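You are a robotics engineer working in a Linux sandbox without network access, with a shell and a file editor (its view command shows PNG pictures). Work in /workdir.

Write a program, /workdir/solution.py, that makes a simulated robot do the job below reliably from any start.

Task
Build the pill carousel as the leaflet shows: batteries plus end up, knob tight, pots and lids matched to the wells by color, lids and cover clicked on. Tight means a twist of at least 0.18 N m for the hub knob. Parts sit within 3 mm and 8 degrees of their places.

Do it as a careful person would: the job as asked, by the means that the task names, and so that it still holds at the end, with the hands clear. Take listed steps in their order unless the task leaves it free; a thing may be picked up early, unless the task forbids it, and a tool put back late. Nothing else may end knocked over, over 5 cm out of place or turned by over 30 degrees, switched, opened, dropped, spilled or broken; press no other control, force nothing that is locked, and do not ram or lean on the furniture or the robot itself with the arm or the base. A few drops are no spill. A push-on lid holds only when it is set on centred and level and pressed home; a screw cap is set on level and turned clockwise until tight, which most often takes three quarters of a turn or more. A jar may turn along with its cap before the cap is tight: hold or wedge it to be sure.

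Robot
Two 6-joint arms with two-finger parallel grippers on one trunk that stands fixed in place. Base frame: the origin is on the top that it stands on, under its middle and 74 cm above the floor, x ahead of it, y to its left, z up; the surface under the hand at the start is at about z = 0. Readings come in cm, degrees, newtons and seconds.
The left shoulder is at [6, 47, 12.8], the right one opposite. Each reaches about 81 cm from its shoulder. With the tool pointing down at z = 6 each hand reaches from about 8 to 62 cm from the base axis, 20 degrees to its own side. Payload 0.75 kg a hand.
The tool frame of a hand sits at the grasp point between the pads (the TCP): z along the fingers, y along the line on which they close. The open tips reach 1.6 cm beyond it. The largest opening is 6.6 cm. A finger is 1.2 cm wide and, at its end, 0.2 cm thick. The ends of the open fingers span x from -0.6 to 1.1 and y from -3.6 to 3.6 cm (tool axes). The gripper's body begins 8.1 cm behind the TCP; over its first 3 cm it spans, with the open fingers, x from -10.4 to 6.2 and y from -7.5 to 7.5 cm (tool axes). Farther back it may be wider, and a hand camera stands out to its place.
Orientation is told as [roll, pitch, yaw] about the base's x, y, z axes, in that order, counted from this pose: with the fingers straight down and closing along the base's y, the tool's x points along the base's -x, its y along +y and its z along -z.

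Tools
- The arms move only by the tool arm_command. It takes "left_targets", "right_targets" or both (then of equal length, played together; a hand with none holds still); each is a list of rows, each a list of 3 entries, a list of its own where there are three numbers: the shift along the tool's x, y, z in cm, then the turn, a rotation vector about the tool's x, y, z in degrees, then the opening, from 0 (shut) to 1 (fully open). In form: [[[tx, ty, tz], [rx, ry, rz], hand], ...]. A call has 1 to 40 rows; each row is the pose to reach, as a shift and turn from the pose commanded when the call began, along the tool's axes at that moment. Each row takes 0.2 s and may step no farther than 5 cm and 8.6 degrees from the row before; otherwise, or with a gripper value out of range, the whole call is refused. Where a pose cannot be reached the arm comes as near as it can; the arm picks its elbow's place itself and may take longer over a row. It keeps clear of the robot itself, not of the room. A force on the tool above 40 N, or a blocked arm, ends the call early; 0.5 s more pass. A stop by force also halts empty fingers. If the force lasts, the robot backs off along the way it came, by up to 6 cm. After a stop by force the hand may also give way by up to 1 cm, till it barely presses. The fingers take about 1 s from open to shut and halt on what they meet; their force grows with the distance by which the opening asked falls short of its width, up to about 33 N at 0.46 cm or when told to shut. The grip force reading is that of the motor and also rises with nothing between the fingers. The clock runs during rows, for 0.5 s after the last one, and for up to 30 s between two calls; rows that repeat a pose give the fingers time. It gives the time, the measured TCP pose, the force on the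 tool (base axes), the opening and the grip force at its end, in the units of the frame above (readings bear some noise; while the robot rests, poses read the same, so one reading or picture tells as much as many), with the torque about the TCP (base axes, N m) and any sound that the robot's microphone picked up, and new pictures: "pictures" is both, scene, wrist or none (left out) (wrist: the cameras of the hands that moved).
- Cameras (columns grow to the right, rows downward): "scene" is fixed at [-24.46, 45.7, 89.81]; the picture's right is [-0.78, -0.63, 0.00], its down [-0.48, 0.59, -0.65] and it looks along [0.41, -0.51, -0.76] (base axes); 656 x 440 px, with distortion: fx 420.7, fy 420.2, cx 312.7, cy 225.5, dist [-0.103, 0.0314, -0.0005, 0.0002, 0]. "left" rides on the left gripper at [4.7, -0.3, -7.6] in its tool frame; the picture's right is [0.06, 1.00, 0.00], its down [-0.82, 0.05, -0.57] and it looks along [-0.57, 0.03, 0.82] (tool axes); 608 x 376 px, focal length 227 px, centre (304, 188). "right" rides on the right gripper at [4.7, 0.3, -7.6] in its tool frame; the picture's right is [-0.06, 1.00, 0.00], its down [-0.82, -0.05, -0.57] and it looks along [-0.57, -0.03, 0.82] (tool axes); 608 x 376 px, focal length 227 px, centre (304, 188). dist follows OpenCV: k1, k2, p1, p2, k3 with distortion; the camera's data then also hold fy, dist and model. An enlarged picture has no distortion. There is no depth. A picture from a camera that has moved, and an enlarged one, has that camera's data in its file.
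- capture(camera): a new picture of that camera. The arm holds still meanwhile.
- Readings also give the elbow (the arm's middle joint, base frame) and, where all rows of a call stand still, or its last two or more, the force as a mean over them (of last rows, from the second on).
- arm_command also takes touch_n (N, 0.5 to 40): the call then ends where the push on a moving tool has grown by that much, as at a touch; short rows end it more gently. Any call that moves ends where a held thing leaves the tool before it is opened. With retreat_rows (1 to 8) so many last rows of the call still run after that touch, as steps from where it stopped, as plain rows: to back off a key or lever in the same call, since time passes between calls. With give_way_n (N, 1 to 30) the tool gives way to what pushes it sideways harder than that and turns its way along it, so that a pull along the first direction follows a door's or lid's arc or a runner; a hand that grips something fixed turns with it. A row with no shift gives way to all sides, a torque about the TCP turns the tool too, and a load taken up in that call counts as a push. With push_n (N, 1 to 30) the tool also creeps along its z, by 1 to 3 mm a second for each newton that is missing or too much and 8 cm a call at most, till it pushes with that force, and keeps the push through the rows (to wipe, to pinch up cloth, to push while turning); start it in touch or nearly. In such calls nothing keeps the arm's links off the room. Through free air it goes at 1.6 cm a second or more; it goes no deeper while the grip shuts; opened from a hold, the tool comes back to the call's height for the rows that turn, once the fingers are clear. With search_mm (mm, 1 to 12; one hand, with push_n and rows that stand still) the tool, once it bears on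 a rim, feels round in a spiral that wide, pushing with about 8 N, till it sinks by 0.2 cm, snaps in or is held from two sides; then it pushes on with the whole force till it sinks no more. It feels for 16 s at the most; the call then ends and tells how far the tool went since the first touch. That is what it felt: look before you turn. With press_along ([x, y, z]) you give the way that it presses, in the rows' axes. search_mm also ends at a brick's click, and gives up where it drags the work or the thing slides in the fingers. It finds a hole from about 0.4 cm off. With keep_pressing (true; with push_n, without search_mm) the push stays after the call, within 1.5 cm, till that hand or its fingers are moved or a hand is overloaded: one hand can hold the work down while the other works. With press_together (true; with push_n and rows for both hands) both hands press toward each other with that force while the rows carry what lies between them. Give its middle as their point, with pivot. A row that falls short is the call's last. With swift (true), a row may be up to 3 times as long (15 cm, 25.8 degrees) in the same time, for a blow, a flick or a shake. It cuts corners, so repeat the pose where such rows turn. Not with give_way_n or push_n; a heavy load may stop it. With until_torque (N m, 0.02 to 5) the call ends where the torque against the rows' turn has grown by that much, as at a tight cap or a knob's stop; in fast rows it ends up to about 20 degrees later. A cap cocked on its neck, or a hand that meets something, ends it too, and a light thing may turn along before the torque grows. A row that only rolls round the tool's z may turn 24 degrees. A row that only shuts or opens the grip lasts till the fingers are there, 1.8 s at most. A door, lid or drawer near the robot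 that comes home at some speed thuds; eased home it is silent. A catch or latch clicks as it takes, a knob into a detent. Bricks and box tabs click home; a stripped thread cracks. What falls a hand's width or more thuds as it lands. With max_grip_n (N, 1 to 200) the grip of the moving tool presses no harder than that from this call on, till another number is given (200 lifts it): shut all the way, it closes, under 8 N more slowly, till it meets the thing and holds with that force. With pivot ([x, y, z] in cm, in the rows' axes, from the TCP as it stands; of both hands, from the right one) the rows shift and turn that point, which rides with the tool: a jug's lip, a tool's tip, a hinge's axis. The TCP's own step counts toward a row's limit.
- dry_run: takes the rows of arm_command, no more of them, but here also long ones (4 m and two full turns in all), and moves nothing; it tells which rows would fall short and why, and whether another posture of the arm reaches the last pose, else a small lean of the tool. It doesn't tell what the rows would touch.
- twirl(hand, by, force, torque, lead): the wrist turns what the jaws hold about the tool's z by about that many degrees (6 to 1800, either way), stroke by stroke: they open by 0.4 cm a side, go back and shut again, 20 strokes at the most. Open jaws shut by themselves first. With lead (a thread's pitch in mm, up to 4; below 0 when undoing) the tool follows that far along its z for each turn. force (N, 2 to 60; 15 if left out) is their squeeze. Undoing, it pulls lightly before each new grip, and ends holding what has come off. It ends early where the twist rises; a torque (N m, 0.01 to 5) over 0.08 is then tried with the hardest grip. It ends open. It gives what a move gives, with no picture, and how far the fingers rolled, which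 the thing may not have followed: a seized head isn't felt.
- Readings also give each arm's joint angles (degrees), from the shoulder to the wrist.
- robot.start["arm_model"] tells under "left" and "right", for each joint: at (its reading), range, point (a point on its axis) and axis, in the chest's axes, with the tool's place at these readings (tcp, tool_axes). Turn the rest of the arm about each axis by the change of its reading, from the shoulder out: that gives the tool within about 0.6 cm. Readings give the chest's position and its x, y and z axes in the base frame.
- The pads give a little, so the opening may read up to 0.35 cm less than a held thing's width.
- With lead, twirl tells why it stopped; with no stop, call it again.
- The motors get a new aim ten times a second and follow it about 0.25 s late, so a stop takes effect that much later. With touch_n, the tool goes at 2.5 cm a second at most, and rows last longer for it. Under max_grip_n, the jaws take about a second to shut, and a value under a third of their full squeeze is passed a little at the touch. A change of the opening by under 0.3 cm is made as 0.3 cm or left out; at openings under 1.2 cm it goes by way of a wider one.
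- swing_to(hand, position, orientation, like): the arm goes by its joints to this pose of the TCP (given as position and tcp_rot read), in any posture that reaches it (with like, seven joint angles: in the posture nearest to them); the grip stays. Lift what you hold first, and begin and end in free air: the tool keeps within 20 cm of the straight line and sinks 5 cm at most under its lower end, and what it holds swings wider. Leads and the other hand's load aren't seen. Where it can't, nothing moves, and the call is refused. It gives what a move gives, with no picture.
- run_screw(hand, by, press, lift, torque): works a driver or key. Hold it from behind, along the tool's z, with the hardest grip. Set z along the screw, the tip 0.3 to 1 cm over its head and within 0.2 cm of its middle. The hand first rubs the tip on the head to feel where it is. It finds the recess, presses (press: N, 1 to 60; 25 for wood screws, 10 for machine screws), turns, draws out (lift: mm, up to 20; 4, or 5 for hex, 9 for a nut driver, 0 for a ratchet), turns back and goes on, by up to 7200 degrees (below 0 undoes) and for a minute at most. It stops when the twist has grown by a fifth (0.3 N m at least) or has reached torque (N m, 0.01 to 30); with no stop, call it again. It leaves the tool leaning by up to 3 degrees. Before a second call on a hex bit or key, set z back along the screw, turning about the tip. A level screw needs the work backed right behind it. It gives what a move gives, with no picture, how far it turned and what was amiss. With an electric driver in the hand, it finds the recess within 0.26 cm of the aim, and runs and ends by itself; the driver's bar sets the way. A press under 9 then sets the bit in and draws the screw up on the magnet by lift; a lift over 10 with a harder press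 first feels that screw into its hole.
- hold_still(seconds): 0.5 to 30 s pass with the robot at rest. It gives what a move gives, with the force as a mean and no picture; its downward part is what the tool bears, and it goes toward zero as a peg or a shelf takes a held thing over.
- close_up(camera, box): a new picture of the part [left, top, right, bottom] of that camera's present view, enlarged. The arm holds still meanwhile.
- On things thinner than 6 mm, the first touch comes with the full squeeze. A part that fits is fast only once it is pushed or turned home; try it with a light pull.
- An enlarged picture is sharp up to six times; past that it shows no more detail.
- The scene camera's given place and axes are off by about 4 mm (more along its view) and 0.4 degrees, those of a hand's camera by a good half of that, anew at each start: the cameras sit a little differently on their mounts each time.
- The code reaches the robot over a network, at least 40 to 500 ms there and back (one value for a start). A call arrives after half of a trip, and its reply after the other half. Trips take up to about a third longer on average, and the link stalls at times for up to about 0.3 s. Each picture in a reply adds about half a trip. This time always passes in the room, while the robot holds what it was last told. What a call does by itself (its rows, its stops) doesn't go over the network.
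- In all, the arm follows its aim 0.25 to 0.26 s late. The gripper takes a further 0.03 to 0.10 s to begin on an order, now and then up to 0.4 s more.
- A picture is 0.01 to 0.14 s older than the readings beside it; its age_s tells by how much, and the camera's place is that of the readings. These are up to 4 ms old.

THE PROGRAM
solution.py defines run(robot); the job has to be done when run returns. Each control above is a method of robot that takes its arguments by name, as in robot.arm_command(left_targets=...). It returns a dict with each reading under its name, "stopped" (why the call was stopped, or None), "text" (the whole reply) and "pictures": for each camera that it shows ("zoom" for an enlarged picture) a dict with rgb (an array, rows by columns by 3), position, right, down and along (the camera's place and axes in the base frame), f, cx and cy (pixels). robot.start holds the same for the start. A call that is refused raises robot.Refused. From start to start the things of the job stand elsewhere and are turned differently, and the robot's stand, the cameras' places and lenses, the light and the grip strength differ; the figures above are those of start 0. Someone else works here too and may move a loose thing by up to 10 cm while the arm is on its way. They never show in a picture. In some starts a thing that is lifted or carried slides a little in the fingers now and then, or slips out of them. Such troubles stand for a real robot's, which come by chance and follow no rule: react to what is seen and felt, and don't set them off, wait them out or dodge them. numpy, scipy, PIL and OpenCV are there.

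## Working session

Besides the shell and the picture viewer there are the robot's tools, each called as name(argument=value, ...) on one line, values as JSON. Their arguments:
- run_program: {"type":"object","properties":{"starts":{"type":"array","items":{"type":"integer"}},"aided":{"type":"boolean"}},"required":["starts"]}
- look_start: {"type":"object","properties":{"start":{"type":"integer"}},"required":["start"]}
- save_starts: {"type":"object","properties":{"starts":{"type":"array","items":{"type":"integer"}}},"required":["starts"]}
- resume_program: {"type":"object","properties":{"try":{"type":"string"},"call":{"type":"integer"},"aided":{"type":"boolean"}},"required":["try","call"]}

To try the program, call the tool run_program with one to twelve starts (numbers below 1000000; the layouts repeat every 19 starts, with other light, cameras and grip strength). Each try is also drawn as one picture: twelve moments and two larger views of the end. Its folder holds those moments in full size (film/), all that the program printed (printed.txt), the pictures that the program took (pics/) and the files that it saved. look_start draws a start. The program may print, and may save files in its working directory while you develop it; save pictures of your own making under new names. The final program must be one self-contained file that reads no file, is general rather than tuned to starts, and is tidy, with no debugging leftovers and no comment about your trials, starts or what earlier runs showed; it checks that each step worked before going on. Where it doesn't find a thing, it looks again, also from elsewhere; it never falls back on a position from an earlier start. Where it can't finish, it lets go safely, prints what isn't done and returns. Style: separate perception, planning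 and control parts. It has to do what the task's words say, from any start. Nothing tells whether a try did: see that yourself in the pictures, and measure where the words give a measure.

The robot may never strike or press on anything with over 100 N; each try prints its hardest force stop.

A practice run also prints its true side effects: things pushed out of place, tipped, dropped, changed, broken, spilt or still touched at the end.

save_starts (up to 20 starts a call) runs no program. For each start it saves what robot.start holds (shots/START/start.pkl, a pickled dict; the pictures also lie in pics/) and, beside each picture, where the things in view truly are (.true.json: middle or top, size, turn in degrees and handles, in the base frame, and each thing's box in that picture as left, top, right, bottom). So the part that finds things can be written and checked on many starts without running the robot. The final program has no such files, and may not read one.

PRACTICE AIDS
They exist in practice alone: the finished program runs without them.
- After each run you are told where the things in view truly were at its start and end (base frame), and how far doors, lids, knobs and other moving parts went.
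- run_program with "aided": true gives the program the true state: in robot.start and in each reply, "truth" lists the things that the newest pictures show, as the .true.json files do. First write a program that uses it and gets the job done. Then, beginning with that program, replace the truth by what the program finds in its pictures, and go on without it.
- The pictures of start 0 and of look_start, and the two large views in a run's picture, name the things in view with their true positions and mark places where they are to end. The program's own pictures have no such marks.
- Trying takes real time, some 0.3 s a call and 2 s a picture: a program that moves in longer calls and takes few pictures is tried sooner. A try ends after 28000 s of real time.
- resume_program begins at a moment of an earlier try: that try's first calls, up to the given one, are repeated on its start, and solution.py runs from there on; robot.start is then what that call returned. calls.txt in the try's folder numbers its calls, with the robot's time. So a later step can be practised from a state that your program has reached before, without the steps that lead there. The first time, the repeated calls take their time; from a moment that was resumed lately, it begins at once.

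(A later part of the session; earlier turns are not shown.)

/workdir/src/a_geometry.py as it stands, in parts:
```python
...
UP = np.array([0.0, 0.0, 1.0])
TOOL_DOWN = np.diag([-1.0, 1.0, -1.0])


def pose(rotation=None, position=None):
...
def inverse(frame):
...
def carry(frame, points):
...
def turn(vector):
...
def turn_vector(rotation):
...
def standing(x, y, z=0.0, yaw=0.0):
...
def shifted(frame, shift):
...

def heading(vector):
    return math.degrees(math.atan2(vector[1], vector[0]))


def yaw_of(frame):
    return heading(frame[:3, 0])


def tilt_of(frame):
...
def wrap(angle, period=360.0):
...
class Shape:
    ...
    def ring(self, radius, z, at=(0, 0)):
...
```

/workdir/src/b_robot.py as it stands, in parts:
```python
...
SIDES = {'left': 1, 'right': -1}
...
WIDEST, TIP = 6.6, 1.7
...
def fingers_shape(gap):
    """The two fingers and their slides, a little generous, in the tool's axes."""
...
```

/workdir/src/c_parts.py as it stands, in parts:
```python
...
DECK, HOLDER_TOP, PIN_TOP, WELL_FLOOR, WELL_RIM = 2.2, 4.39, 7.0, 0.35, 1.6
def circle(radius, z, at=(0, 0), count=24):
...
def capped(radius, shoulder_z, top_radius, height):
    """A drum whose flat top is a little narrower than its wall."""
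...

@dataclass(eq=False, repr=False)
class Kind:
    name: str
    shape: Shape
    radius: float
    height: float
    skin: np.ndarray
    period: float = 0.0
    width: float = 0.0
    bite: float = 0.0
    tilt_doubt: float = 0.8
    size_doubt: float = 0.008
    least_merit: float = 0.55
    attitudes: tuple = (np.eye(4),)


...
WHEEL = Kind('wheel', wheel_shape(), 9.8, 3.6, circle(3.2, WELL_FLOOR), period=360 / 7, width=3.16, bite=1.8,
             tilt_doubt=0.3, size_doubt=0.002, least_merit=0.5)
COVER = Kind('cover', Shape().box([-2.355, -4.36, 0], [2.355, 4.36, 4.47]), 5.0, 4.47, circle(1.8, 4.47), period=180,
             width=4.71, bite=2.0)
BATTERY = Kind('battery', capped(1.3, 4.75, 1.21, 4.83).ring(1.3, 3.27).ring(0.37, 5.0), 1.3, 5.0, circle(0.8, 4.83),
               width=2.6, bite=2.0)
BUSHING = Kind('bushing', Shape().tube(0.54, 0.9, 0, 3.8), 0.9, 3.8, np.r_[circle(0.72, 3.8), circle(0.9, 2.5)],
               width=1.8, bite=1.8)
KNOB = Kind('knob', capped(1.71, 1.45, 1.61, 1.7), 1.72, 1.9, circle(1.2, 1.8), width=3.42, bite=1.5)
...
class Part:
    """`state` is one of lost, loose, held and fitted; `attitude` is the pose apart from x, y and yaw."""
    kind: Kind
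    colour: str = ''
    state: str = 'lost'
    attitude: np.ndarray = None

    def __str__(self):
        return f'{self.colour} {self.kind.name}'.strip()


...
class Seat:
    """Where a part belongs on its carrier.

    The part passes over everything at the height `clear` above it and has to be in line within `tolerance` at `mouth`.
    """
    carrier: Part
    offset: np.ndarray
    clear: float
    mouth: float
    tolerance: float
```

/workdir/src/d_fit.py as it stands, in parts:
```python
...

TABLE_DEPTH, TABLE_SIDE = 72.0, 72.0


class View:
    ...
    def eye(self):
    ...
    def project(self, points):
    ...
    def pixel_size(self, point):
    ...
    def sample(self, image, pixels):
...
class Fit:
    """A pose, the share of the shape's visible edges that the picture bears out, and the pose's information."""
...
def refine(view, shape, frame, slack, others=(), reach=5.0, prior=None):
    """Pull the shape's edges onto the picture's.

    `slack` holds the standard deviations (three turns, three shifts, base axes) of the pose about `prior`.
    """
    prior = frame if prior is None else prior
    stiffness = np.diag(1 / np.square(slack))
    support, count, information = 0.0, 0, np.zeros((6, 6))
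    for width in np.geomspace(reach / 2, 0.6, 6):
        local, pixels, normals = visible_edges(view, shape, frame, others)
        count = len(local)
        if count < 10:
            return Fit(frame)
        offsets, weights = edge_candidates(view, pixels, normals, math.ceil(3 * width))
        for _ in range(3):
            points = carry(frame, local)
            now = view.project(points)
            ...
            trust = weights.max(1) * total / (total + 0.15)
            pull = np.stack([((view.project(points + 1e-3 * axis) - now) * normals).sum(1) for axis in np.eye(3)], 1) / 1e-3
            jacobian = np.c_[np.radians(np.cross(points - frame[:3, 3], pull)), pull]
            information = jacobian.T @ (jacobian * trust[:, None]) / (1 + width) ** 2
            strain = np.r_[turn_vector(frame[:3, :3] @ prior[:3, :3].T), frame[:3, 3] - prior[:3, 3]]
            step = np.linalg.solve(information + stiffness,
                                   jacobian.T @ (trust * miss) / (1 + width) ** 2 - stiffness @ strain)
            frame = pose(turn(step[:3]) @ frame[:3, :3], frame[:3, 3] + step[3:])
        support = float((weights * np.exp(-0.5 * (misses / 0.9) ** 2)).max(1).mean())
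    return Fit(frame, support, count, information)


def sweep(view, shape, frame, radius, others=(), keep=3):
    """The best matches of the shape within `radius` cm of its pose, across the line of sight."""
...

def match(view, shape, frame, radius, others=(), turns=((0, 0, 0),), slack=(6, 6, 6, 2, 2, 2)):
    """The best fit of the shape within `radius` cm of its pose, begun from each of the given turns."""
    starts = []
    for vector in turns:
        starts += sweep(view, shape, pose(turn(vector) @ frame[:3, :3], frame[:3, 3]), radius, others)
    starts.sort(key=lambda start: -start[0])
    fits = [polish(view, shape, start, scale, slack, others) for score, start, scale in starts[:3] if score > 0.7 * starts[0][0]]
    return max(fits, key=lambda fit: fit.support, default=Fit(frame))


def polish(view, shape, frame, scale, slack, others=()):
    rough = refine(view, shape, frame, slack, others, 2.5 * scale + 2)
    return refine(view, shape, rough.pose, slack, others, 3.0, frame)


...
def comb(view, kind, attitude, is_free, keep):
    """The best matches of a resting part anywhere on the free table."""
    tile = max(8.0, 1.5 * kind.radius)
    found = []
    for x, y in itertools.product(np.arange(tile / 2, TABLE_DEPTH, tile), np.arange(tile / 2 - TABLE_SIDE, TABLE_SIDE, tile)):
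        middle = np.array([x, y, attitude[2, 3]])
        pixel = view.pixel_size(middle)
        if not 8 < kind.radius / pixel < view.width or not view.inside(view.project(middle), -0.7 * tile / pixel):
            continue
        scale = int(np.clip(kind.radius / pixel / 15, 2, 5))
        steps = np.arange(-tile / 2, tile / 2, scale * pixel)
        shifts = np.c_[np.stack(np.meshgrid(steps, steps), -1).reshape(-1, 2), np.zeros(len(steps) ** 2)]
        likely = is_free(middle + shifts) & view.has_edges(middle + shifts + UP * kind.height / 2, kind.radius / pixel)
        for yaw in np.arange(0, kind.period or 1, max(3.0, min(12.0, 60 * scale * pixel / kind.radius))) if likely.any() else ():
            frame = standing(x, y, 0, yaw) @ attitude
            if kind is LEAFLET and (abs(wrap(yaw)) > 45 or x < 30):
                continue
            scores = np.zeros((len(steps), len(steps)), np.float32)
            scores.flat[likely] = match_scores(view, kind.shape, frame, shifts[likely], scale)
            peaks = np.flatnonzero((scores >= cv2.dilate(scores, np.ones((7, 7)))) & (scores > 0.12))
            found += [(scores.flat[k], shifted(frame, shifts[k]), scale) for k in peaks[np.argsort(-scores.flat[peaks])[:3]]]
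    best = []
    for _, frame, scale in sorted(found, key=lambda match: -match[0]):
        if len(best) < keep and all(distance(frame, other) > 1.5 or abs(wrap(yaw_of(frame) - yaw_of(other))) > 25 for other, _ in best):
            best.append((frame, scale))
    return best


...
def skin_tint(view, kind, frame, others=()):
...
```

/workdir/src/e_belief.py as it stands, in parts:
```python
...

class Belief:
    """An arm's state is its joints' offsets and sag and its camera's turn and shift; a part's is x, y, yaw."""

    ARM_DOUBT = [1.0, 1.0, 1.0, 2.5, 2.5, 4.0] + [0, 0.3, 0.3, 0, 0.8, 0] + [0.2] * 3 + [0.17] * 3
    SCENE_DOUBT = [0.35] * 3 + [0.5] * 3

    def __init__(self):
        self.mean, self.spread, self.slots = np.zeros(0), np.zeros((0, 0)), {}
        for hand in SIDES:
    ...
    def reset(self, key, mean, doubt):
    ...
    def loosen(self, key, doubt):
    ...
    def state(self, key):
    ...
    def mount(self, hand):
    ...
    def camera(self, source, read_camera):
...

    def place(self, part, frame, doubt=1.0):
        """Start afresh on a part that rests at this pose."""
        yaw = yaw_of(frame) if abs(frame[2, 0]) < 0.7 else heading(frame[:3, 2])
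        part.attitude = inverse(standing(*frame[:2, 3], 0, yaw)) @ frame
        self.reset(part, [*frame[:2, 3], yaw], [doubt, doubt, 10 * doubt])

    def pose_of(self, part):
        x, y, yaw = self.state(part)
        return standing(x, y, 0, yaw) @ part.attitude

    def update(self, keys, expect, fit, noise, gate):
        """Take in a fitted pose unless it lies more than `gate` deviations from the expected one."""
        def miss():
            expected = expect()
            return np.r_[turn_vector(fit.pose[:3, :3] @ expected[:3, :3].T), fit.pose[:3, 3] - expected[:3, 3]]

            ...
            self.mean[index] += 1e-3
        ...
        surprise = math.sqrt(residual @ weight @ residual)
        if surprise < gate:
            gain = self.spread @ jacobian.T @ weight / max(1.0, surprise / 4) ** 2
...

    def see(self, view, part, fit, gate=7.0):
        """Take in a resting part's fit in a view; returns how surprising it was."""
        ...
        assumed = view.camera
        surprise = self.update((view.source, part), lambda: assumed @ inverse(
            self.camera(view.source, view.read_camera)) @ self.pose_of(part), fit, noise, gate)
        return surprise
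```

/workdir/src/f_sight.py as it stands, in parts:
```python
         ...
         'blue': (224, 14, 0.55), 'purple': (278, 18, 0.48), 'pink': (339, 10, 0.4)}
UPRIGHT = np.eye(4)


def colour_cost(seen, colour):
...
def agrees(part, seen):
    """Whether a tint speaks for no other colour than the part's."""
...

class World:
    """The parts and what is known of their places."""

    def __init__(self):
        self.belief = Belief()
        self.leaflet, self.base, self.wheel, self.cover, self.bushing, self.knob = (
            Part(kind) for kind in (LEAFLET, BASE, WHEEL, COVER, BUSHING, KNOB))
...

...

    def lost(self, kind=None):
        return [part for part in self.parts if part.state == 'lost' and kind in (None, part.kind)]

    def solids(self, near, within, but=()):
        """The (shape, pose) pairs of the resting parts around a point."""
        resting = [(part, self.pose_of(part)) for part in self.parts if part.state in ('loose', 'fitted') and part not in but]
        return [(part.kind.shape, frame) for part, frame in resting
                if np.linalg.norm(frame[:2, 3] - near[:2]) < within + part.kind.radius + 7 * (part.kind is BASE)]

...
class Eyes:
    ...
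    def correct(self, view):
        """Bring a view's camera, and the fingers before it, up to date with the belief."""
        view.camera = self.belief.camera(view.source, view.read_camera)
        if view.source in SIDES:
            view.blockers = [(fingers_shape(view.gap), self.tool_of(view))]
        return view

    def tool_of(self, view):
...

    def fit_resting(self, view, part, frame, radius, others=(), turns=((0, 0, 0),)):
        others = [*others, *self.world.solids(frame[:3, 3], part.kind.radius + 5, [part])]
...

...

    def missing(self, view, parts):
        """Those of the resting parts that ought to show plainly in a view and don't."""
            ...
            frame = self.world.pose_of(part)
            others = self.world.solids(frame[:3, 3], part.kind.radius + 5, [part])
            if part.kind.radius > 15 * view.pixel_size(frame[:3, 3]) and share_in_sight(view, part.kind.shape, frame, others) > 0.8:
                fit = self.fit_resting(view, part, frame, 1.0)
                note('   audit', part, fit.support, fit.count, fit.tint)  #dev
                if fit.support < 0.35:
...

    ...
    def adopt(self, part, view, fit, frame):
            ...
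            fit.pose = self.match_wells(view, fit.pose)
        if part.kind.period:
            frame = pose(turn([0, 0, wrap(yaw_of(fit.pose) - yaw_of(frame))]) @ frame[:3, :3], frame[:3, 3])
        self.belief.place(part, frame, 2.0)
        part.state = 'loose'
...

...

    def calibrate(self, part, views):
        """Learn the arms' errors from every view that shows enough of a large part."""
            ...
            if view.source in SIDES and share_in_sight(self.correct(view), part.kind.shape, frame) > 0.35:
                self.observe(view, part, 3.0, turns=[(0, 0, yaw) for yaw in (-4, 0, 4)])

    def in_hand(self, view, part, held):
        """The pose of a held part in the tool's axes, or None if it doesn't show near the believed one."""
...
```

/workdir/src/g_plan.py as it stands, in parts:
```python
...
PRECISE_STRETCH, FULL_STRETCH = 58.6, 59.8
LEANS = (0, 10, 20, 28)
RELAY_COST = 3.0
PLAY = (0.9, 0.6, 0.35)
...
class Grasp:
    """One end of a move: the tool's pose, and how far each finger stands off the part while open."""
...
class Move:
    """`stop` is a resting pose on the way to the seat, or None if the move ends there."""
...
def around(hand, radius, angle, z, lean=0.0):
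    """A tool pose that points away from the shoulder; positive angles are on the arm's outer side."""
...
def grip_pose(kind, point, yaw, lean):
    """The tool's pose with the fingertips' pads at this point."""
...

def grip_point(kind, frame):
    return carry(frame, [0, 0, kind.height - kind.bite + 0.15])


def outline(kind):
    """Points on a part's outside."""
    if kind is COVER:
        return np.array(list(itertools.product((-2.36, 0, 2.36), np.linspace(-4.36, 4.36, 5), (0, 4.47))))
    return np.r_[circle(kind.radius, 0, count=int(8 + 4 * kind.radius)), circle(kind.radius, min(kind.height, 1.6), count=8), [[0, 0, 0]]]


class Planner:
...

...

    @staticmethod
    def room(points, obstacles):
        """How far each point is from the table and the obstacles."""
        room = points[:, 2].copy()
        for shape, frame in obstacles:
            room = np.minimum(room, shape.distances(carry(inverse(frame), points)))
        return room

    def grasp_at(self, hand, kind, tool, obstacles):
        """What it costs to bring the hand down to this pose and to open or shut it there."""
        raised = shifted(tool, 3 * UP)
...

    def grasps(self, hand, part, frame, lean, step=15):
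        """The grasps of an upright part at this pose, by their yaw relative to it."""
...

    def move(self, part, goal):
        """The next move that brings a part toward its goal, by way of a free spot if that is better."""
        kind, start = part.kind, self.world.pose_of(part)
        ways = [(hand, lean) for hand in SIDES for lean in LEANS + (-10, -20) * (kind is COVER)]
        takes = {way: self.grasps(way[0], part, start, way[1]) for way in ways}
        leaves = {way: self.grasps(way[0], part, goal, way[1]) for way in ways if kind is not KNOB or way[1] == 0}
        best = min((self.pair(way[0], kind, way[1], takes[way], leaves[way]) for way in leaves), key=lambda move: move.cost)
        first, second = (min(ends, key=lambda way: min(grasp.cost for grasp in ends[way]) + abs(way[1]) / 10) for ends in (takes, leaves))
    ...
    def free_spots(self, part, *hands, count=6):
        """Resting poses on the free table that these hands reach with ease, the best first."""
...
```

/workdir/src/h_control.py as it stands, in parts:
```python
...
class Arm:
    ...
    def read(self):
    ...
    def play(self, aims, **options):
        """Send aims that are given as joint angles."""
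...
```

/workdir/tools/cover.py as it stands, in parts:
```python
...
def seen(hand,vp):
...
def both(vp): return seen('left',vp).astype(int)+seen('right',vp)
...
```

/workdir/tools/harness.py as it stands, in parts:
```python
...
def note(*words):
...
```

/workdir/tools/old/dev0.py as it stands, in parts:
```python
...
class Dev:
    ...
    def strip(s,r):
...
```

View /workdir/view/a.png

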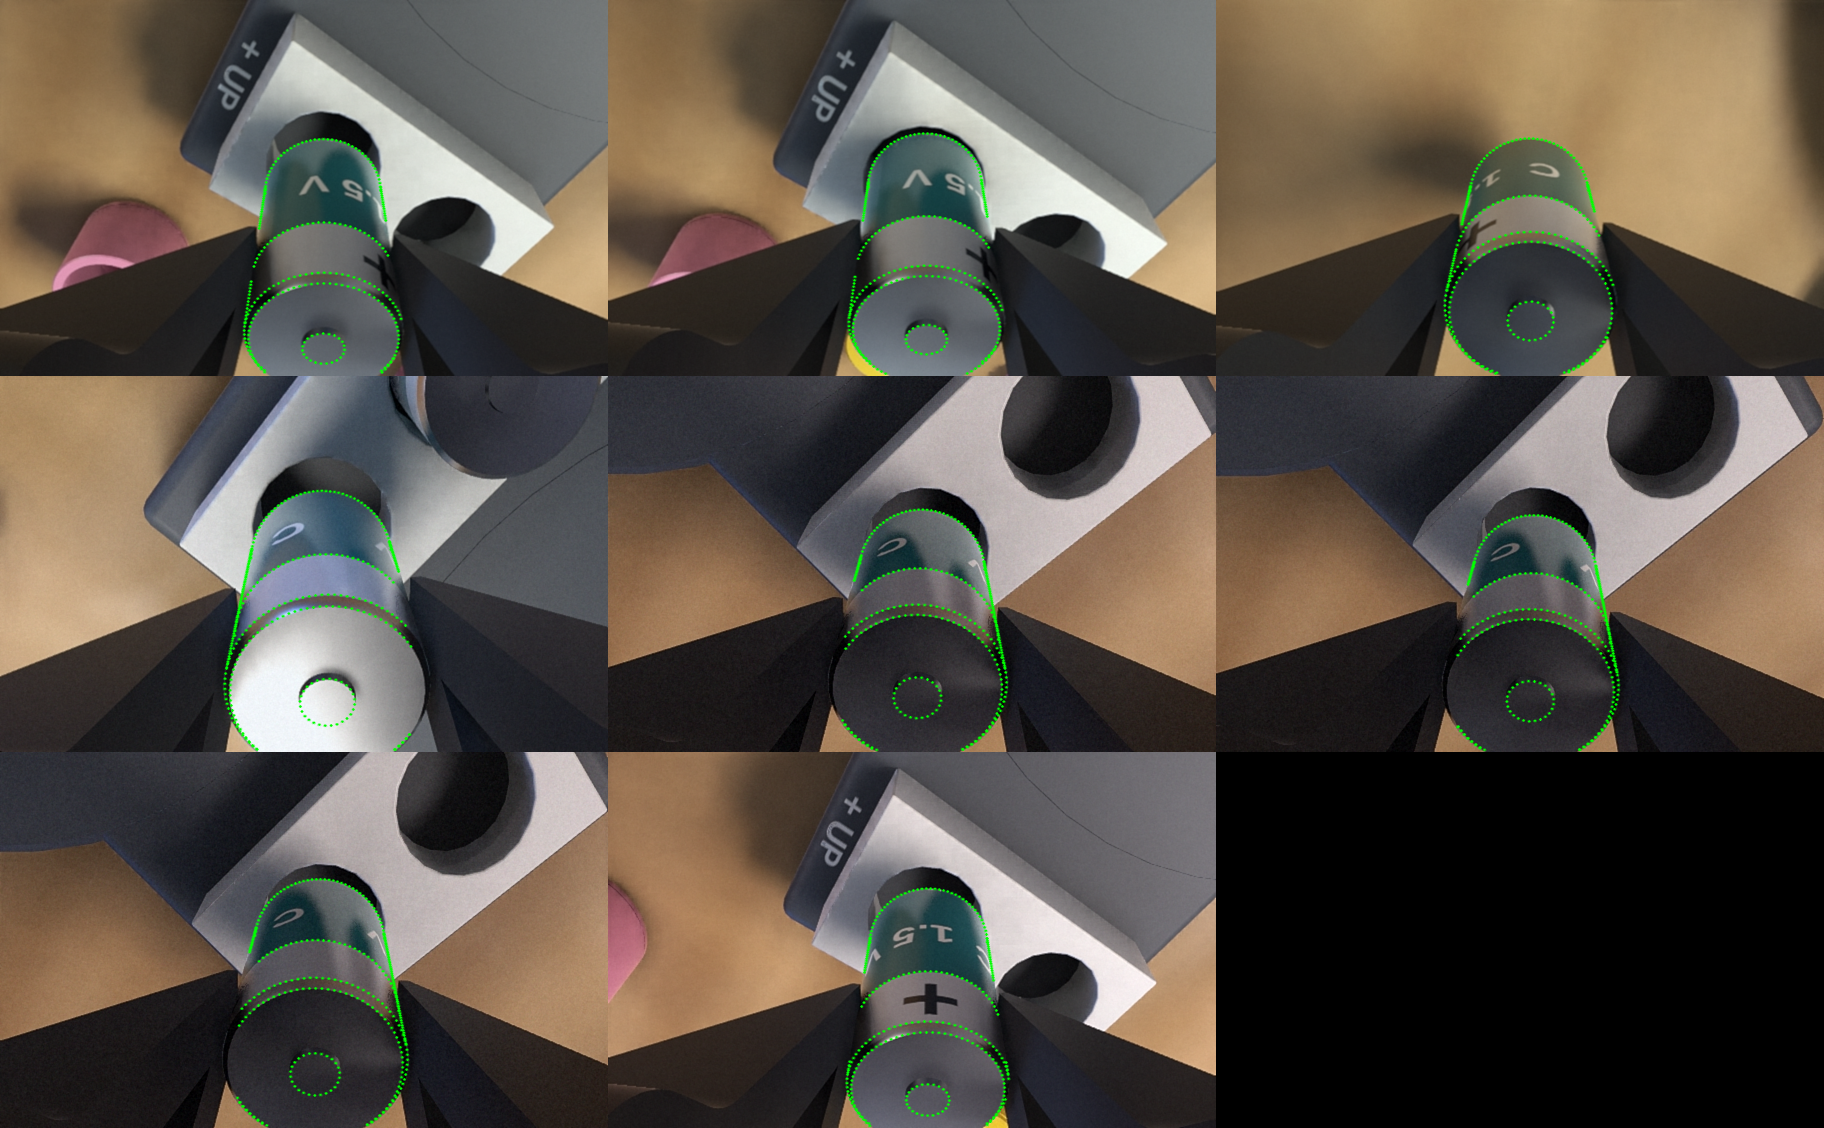

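```bash
cd /workdir && cp -r src bak/src_03 && python - <<'E'
import re
def sub(path, old, new, count=1):
    s=open(path).read()
    assert old in s, (path, old)
    open(path,'w').write(s.replace(old,new,count))
A='src/a_geometry.py'
sub(A,'''def heading(vector):''','''def spun(frame, angle):
    """A pose turned about the upright through its origin."""
    return pose(turn([0, 0, angle]) @ frame[:3, :3], frame[:3, 3])


def heading(vector):''')
sub(A,'''def yaw_of(frame):
    return heading(frame[:3, 0])
''','''def is_lying(frame):
    return abs(frame[2, 2]) < 0.7


def yaw_of(frame):
    return heading(frame[:3, 2 if is_lying(frame) else 0])
''')
sub(A,'''TOOL_DOWN = np.diag([-1.0, 1.0, -1.0])
''','''UPRIGHT = np.eye(4)
TOOL_DOWN = np.diag([-1.0, 1.0, -1.0])
''')
C='src/c_parts.py'
sub(C,'''    attitudes: tuple = (np.eye(4),)
''','''    topples: bool = False

    @property
    def lying(self):
        return pose(turn([0, 90, 0]), [-self.height / 2, 0, self.radius])

    @property
    def attitudes(self):
        return (UPRIGHT, self.lying) if self.topples else (UPRIGHT,)
''')
sub(C,'''capped(1.3, 4.75, 1.21, 4.83).ring(1.3, 3.27).ring(0.37, 5.0), 1.3, 5.0, circle(0.8, 4.83),
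               width=2.6, bite=2.0)''','''capped(1.3, 4.7, 1.22, 4.84).ring(1.3, 3.28).ring(0.34, 4.98), 1.3, 5.0,
               np.r_[circle(0.8, 4.84), circle(1.3, 4.0)], width=2.6, bite=2.0, topples=True)''')
sub(C,'''width=1.8, bite=1.8)''','''width=1.8, bite=1.8, topples=True)''')
sub(C,'''    """`state` is one of lost, loose, held and fitted; `attitude` is the pose apart from x, y and yaw."""
    kind: Kind
    colour: str = ''
    state: str = 'lost'
    attitude: np.ndarray = None

    def __str__(self):
        return f'{self.colour} {self.kind.name}'.strip()
''','''    """`state` is one of lost, loose, held and fitted; `attitude` is the pose on the carrier apart from x, y and yaw."""
    kind: Kind
    colour: str = ''
    state: str = 'lost'
    carrier: 'Part' = None
    attitude: np.ndarray = None

    def __str__(self):
        return f'{self.colour} {self.kind.name}'.strip()

    @property
    def stack(self):
        """This part and all those that carry it."""
        return [self, *self.carrier.stack] if self.carrier else [self]
''')
sub(C,'''    The part passes over everything at the height `clear` above it and has to be in line within `tolerance` at `mouth`.
    """
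    carrier: Part
    offset: np.ndarray
    clear: float
    mouth: float
    tolerance: float''','''    The part passes over everything at the height `clear` above it and has to be in line within `tolerance` at `mouth`.
    The `marks` are the parts by which the camera finds the seat.
    """
    carrier: Part
    offset: np.ndarray
    clear: float
    mouth: float
    tolerance: float
    marks: tuple''')
D='src/d_fit.py'
sub(D,'''TABLE_DEPTH, TABLE_SIDE = 72.0, 72.0
''','''TABLE_DEPTH, TABLE_SIDE = 72.0, 72.0
VAGUE, RESTING, FIRM = (6, 6, 6, 2, 2, 2), (1.5, 1.5, 4, 1.5, 1.5, 0.4), (0.6, 0.6, 2, 0.3, 0.3, 0.15)
''')
sub(D,'''    for width in np.geomspace(reach / 2, 0.6, 6):''','''    grain = max(1.0, 0.025 / view.pixel_size(frame[:3, 3]))
    for width in grain * np.geomspace(reach / 2, 0.6, 6):''')
sub(D,'''(misses / 0.9) ** 2''','''(misses / (0.9 * grain)) ** 2''')
sub(D,'''def match(view, shape, frame, radius, others=(), turns=((0, 0, 0),), slack=(6, 6, 6, 2, 2, 2)):
    """The best fit of the shape within `radius` cm of its pose, begun from each of the given turns."""
    starts = []
    for vector in turns:
        starts += sweep(view, shape, pose(turn(vector) @ frame[:3, :3], frame[:3, 3]), radius, others)
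    starts.sort(key=lambda start: -start[0])
    fits = [polish(view, shape, start, scale, slack, others) for score, start, scale in starts[:3] if score > 0.7 * starts[0][0]]
    return max(fits, key=lambda fit: fit.support, default=Fit(frame))


def polish(view, shape, frame, scale, slack, others=()):
    rough = refine(view, shape, frame, slack, others, 2.5 * scale + 2)
    return refine(view, shape, rough.pose, slack, others, 3.0, frame)
''','''def match(view, shape, frames, radius, slack, others=()):
    """The best fit of the shape within `radius` cm of any of these poses."""
    starts = sorted(((*start, frame) for frame in frames for start in sweep(view, shape, frame, radius, others)),
                    key=lambda start: -start[0])
    fits = [polish(view, shape, start, scale, slack, others, frame) for score, start, scale, frame in starts[:3]
            if score > 0.7 * starts[0][0]]
    return max(fits, key=lambda fit: fit.support, default=Fit(frames[0]))


def polish(view, shape, frame, scale, slack, others=(), prior=None):
    prior = frame if prior is None else prior
    rough = refine(view, shape, frame, slack, others, 2.5 * scale + 2, prior)
    return refine(view, shape, rough.pose, slack, others, 3.0, prior)


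def verify(view, shape, frame, others=(), strays=()):
    """A fit that keeps close to the pose unless a free one is clearly better, and whether it did keep close.

    If neither is good, the free one is also begun from the stray poses.
    """
    firm = match(view, shape, [frame], 0.5, FIRM, others)
    free = polish(view, shape, firm.pose, 1, VAGUE, others)
    if len(strays) and max(firm.support, free.support) < 0.55:
        free = max(free, match(view, shape, strays, 1.0, VAGUE, others), key=lambda fit: fit.support)
    note('     verify firm', firm.support, 'free', free.support)  #dev
    return (free, False) if free.support > firm.support + 0.05 else (firm, True)
''')
sub(D,'''        for yaw in np.arange(0, kind.period or 1, max(''','''        for yaw in np.arange(0, period, max(''')
sub(D,'''    tile = max(8.0, 1.5 * kind.radius)
''','''    tile, period = max(8.0, 1.5 * kind.radius), 360 if is_lying(attitude) else kind.period or 1
''')
E='src/e_belief.py'
sub(E,'''    def place(self, part, frame, doubt=1.0):
        """Start afresh on a part that rests at this pose."""
        yaw = yaw_of(frame) if abs(frame[2, 0]) < 0.7 else heading(frame[:3, 2])
        part.attitude = inverse(standing(*frame[:2, 3], 0, yaw)) @ frame
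        self.reset(part, [*frame[:2, 3], yaw], [doubt, doubt, 10 * doubt])

    def pose_of(self, part):
        x, y, yaw = self.state(part)
        return standing(x, y, 0, yaw) @ part.attitude
''','''    def place(self, part, frame, doubt=1.0, carrier=None):
        """Start afresh on a part that rests at this pose; from now on it moves with its carrier, if it has one."""
        frame = inverse(self.pose_of(carrier)) @ frame if carrier else frame
        part.carrier, part.attitude = carrier, inverse(standing(*frame[:2, 3], 0, yaw_of(frame))) @ frame
        self.reset(part, [*frame[:2, 3], yaw_of(frame)], [doubt, doubt, 10 * doubt])

    def pose_of(self, part):
        x, y, yaw = self.state(part)
        return (self.pose_of(part.carrier) if part.carrier else UPRIGHT) @ standing(x, y, 0, yaw) @ part.attitude

    def unsettle(self, part, shift):
        """Allow that a part's stack has shifted by about so much, and that its members have moved within their play."""
        for member in part.stack:
            self.loosen(member, [0.03, 0.03, 0.8] if member.carrier else [shift, shift, 5 * shift])
''')
sub(E,'''        surprise = self.update((view.source, part), lambda: assumed @ inverse(
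            self.camera(view.source, view.read_camera)) @ self.pose_of(part), fit, noise, gate)
        return surprise''','''        return self.update((view.source, *part.stack), lambda: assumed @ inverse(
            self.camera(view.source, view.read_camera)) @ self.pose_of(part), fit, noise, gate)''')
F='src/f_sight.py'
sub(F,'''UPRIGHT = np.eye(4)
''','')
sub(F,'''class World:
    """The parts and what is known of their places."""

    def __init__(self):
        self.belief = Belief()
''','''@dataclass
class Hold:
    """A part between a hand's fingers, with its pose in the axes of that hand's camera as it was gripped and as last seen."""
    hand: str
    part: Part
    gripped: np.ndarray
    seen: np.ndarray


class World:
    """The parts and what is known of their places."""

    def __init__(self):
        self.belief, self.hold = Belief(), None
''')
sub(F,'''    def lost(self, kind=None):''','''    def held_pose(self):
        """The held part's pose in the tool's axes."""
        return self.belief.mount(self.hold.hand) @ self.hold.seen

    def is_holding(self, hand):
        return self.hold is not None and self.hold.hand == hand

    def lost(self, kind=None):''')
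sub(F,'''        resting = [(part, self.pose_of(part)) for part in self.parts if part.state in ('loose', 'fitted') and part not in but]
''','''        resting = [(part, self.pose_of(part)) for part in self.parts
                   if part not in but and all(member.state in ('loose', 'fitted') for member in part.stack)]
''')
sub(F,'''        """Bring a view's camera, and the fingers before it, up to date with the belief."""
        view.camera = self.belief.camera(view.source, view.read_camera)
        if view.source in SIDES:
            view.blockers = [(fingers_shape(view.gap), self.tool_of(view))]
        return view
''','''        """Bring a view's camera, and the fingers and their load before it, up to date with the belief."""
        view.camera = self.belief.camera(view.source, view.read_camera)
        if view.source in SIDES:
            view.blockers = [(fingers_shape(view.gap), self.tool_of(view))]
        if self.world.is_holding(view.source):
            view.blockers.append((self.world.hold.part.kind.shape, view.camera @ self.world.hold.seen))
        return view
''')
s=open(F).read()
a=s.index('    def fit_resting('); b=s.index('    def missing(')
s=s[:a]+'''    def around(self, part, frame):
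        return self.world.solids(frame[:3, 3], part.kind.radius + 5, [part])

    def observe(self, view, part, radius, slack=RESTING, yaws=(0,)):
        """Look for a resting part near its believed place and take in what shows; tells whether it is there."""
        frame = self.world.pose_of(part)
        others = self.around(part, frame)
        fit = match(self.correct(view), part.kind.shape, [spun(frame, yaw) for yaw in yaws], radius, slack, others)
        likely = fit.support > 0.42 and fit.count > 25 and agrees(part, skin_tint(view, part.kind, fit.pose, others))
        surprise = self.belief.see(view, part, fit) if likely else math.inf
        note('   observe', part, view.source, 'sup', fit.support, fit.count, 'miss', fit.pose[:3, 3] - frame[:3, 3], turn_vector(fit.pose[:3, :3] @ frame[:3, :3].T), 'sur', surprise, 'now', self.belief.state(part), 'tint', skin_tint(view, part.kind, fit.pose, others))  #dev
        return surprise < GATE

'''+s[b:]
s=s.replace('''            others = self.world.solids(frame[:3, 3], part.kind.radius + 5, [part])
            if part.kind.radius''','''            others = self.around(part, frame)
            if part.kind.radius''')
s=s.replace('''                fit = self.fit_resting(view, part, frame, 1.0)
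                note('   audit', part, fit.support, fit.count, fit.tint)  #dev''','''                fit = match(view, part.kind.shape, [frame], 1.0, RESTING, others)
                note('   audit', part, fit.support, fit.count)  #dev''')
s=s.replace('''        if part.kind.period:
            frame = pose(turn([0, 0, wrap(yaw_of(fit.pose) - yaw_of(frame))]) @ frame[:3, :3], frame[:3, 3])
''','''        if part.kind is BATTERY and is_lying(frame):
            fit.pose, frame = self.match_ends(view, fit.pose, frame)
        if part.kind.period or is_lying(frame):
            frame = spun(frame, yaw_of(fit.pose) - yaw_of(frame))
''')
s=s.replace('''    def calibrate(self, part, views):''','''    @staticmethod
    def match_ends(view, *frames):
        """These poses of a lying battery, turned end for end if its green end shows where the silver one should."""
        ends = [carry(frames[0], [[0, 0, z] for z in np.linspace(low, low + 1, 8)]) for low in (0.5, 3.5)]
        redness = [np.median(view.sample(view.lab, view.project(end + 0.8 * UP))[:, 1]) for end in ends]
        note('   ends', redness)  #dev
        flip = pose(turn([180, 0, 0]), [0, 0, BATTERY.height]) if redness[0] > redness[1] else UPRIGHT
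        return [frame @ flip for frame in frames]

    def calibrate(self, part, views):''')
s=s.replace('''self.observe(view, part, 3.0, turns=[(0, 0, yaw) for yaw in (-4, 0, 4)])''','''self.observe(view, part, 3.0, VAGUE, (-4, 0, 4))''')
a=s.index('    def in_hand(')
s=s[:a]+'''    def measure_hold(self, view):
        """Take in how the held part sits between the fingers; tells whether it shows there."""
        hold, tool = self.world.hold, self.tool_of(self.correct(view))
        view.blockers.pop()
        frame, pads = view.camera @ hold.gripped, carry(tool, [0, 0, TIP - 0.5])
        strays = [pose(None, pads - drop * UP) @ pose(turn(swing * tool[:3, 1])) @ shifted(frame, -pads)
                  for swing in (-30, -20, -10, 0, 10, 20, 30) for drop in (0, 0.8)]
        fit, firm = verify(view, hold.part.kind.shape, frame, self.around(hold.part, frame), strays)
        note('   in hand', hold.part, 'sup', fit.support, fit.count, 'firm' if firm else 'SLID', 'pos', (inverse(tool) @ fit.pose)[:3, 3], 'moved', tool[:3, :3].T @ (fit.pose[:3, 3] - frame[:3, 3]), tool[:3, :3].T @ turn_vector(fit.pose[:3, :3] @ frame[:3, :3].T), 'tint', skin_tint(view, hold.part.kind, fit.pose))  #dev
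        if fit.support > 0.4:
            hold.seen = inverse(view.camera) @ fit.pose
            hold.gripped = hold.gripped if firm else hold.seen
        return fit.support > 0.4

    def measure_seated(self, view, part):
        """The pose of a part that has just been let go, or None if it doesn't show where it was left."""
        frame = self.world.pose_of(part)
        strays = [shifted(frame, lift * UP) for lift in (0, 0.7, 1.4, 2.1)]
        fit, firm = verify(self.correct(view), part.kind.shape, frame, self.around(part, frame), strays)
        note('   seated', part, 'sup', fit.support, fit.count, firm, fit.pose[:3, 3] - frame[:3, 3], tilt_of(fit.pose))  #dev
        if fit.support < 0.42:
            return None
        if firm and self.belief.see(view, part, fit) < GATE:
            return self.world.pose_of(part)
        return fit.pose
'''
open(F,'w').write(s)
sub(E,'''class Belief:''','''GATE = 7.0


class Belief:''')
sub(E,'''    def update(self, keys, expect, fit, noise, gate):
        """Take in a fitted pose unless it lies more than `gate` deviations from the expected one."""''','''    def update(self, keys, expect, fit, noise):
        """Take in a fitted pose unless it is too surprising; returns by how many deviations it was."""''')
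sub(E,'if surprise < gate:','if surprise < GATE:')
sub(E,'def see(self, view, part, fit, gate=7.0):','def see(self, view, part, fit):')
sub(E,'fit, noise, gate)','fit, noise)')

P='src/g_plan.py'
sub(P,'''LEANS = (0, 10, 20, 28)
''','''LEANS, STEEP_LEANS = (0, 10, 20, 28), (45, 53, 60, -30, -38)
''')
sub(P,'''def grip_point(kind, frame):
    return carry(frame, [0, 0, kind.height - kind.bite + 0.15])
''','''def grip_point(kind, frame):
    if is_lying(frame):
        return carry(frame, [0, 0, 0.62 * kind.height]) + max(1.15 - kind.radius, 0) * UP
    return carry(frame, [0, 0, kind.height - kind.bite + 0.15])


def cheapest(options):
    return min(options, key=lambda option: option.cost)
''')
sub(P,'''    return np.r_[circle(kind.radius, 0, count=int(8 + 4 * kind.radius)), circle(kind.radius, min(kind.height, 1.6), count=8), [[0, 0, 0]]]''',
'''    top = WELL_RIM if kind is WHEEL else kind.height
    return np.r_[circle(kind.radius, 0, count=int(8 + 4 * kind.radius)), circle(kind.radius, top, count=12), [[0, 0, 0]]]''')
s=open(P).read()
a=s.index('    def grasps(self'); b=s.index('    def move(self')
s=s[:a]+'''    def grasps(self, hand, part, frame, lean):
        """The grasps of a part at this pose, by their yaw relative to it."""
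        obstacles = self.obstacles(frame[:3, 3], 16, [part])
        yaws = (0, 180) if is_lying(frame) else (90, 270) if part.kind is COVER else range(0, 360, 15)
        point = grip_point(part.kind, frame)
        return [self.grasp_at(hand, part.kind, grip_pose(part.kind, point, yaw_of(frame) + yaw, lean), obstacles) for yaw in yaws]

    def release(self, hand, part, held, goal):
        """The cheapest way to leave a part, held as it is, at its goal."""
        obstacles = self.obstacles(goal[:3, 3], 16, [part])
        step = 360 if part.kind is WHEEL or is_lying(goal) else part.kind.period or 15
        return cheapest(self.grasp_at(hand, part.kind, spun(goal, yaw) @ inverse(held), obstacles) for yaw in np.arange(0, 360, step))

    @staticmethod
    def pair(hand, kind, lean, takes, leaves):
        """The cheapest move from these grasps at its two ends; the wheel must be held the same way at both."""
        pairs = zip(takes, leaves) if kind is WHEEL else [(cheapest(takes), cheapest(leaves))]
        return cheapest(Move(hand, take, leave, None, take.cost + leave.cost + abs(lean) / 10) for take, leave in pairs)

    def aside(self, hand, part, held, attitude, take=Grasp(0.0)):
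        """The cheapest move that leaves a part, held so, on the free table; if it lies, then with its foot outward."""
        best = Move()
        for spot in self.free_spots(part, hand, count=12):
            rest = (spun(spot, 90) if is_lying(attitude) else spot) @ attitude
            leave = self.release(hand, part, held, rest)
            best = cheapest([best, Move(hand, take, leave, rest, take.cost + leave.cost)])
            if leave.cost < 1:
                break
        return best

    def righting(self, part):
        """The next move that gets a lying part on its foot; it may first have to be laid where the hand has room to lean."""
        start = self.world.pose_of(part)
        for attitude, leans in ((UPRIGHT, STEEP_LEANS), (part.kind.lying, LEANS + STEEP_LEANS)):
            takes = sorted(((take.cost, hand, take) for hand in SIDES for lean in leans
                            for take in self.grasps(hand, part, start, lean) if take.cost < math.inf), key=lambda way: way[0])
            best = cheapest([Move(), *(self.aside(hand, part, inverse(take.tool) @ start, attitude, take) for _, hand, take in takes[:6])])
            if best.cost < math.inf:
                break
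        return best

'''+s[b:]
s=s.replace('''        kind, start = part.kind, self.world.pose_of(part)
        ways =''','''        kind, start = part.kind, self.world.pose_of(part)
        if is_lying(start):
            return self.righting(part)
        ways =''')
s=s.replace('''        best = min((self.pair(way[0], kind, way[1], takes[way], leaves[way]) for way in leaves), key=lambda move: move.cost)''','''        best = cheapest(self.pair(way[0], kind, way[1], takes[way], leaves[way]) for way in leaves)''')
open(P,'w').write(s)
E
sed -n '/def move/,/return spots/p' src/g_plan.py | head -40
```

```text
    def move(self, part, goal):
        """The next move that brings a part toward its goal, by way of a free spot if that is better."""
        kind, start = part.kind, self.world.pose_of(part)
        if is_lying(start):
            return self.righting(part)
        ways = [(hand, lean) for hand in SIDES for lean in LEANS + (-10, -20) * (kind is COVER)]
        takes = {way: self.grasps(way[0], part, start, way[1]) for way in ways}
        leaves = {way: self.grasps(way[0], part, goal, way[1]) for way in ways if kind is not KNOB or way[1] == 0}
        best = cheapest(self.pair(way[0], kind, way[1], takes[way], leaves[way]) for way in leaves)
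        first, second = (min(ends, key=lambda way: min(grasp.cost for grasp in ends[way]) + abs(way[1]) / 10) for ends in (takes, leaves))
        least = sum(min(grasp.cost for grasp in ends[way]) + abs(way[1]) / 10 for ends, way in ((takes, first), (leaves, second)))
        for spot in self.free_spots(part, first[0], second[0]) if least + RELAY_COST < best.cost else ():
            move = self.pair(first[0], kind, first[1], takes[first], self.grasps(first[0], part, spot, first[1]))
            onward = self.pair(second[0], kind, second[1], self.grasps(second[0], part, spot, second[1]), leaves[second])
            if move.cost + onward.cost + RELAY_COST < best.cost:
                best = Move(move.hand, move.take, move.leave, spot, move.cost + onward.cost + RELAY_COST)
        return best

    def free_spots(self, part, *hands, count=6):
        """Resting poses on the free table that these hands reach with ease, the best first."""
        grid = np.array([(x, y, 0) for x in np.arange(6, 50, 1.5) for y in np.arange(-45, 46, 1.5)])
        room = self.world.room_at(grid, [part]) - part.kind.radius
        spans = np.array([np.linalg.norm(grid[:, :2] - shoulder(hand)[:2], axis=1) for hand in hands])
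        high = self.room(grid + 9 * UP, self.obstacles(grid.mean(0), 70, [part]))
        merit = (np.minimum(room, 4) + 0.3 * np.minimum(high, 8) - 0.5 * np.maximum(spans - 49, 0).sum(0) - 0.3 * np.maximum(22 - spans, 0).sum(0)
                 - 0.02 * np.linalg.norm(grid - self.world.pose_of(part)[:3, 3], axis=1))
        spots = []
        for k in np.argsort(-merit):
            if room[k] > 1.2 and len(spots) < count and all(np.linalg.norm(grid[k] - spot[:3, 3]) > 4 for spot in spots):
                spots.append(standing(*grid[k], 0.5 * (bearing(hands[0], pose(None, grid[k])) + bearing(hands[-1], pose(None, grid[k]))) + 90))
        return spots
```

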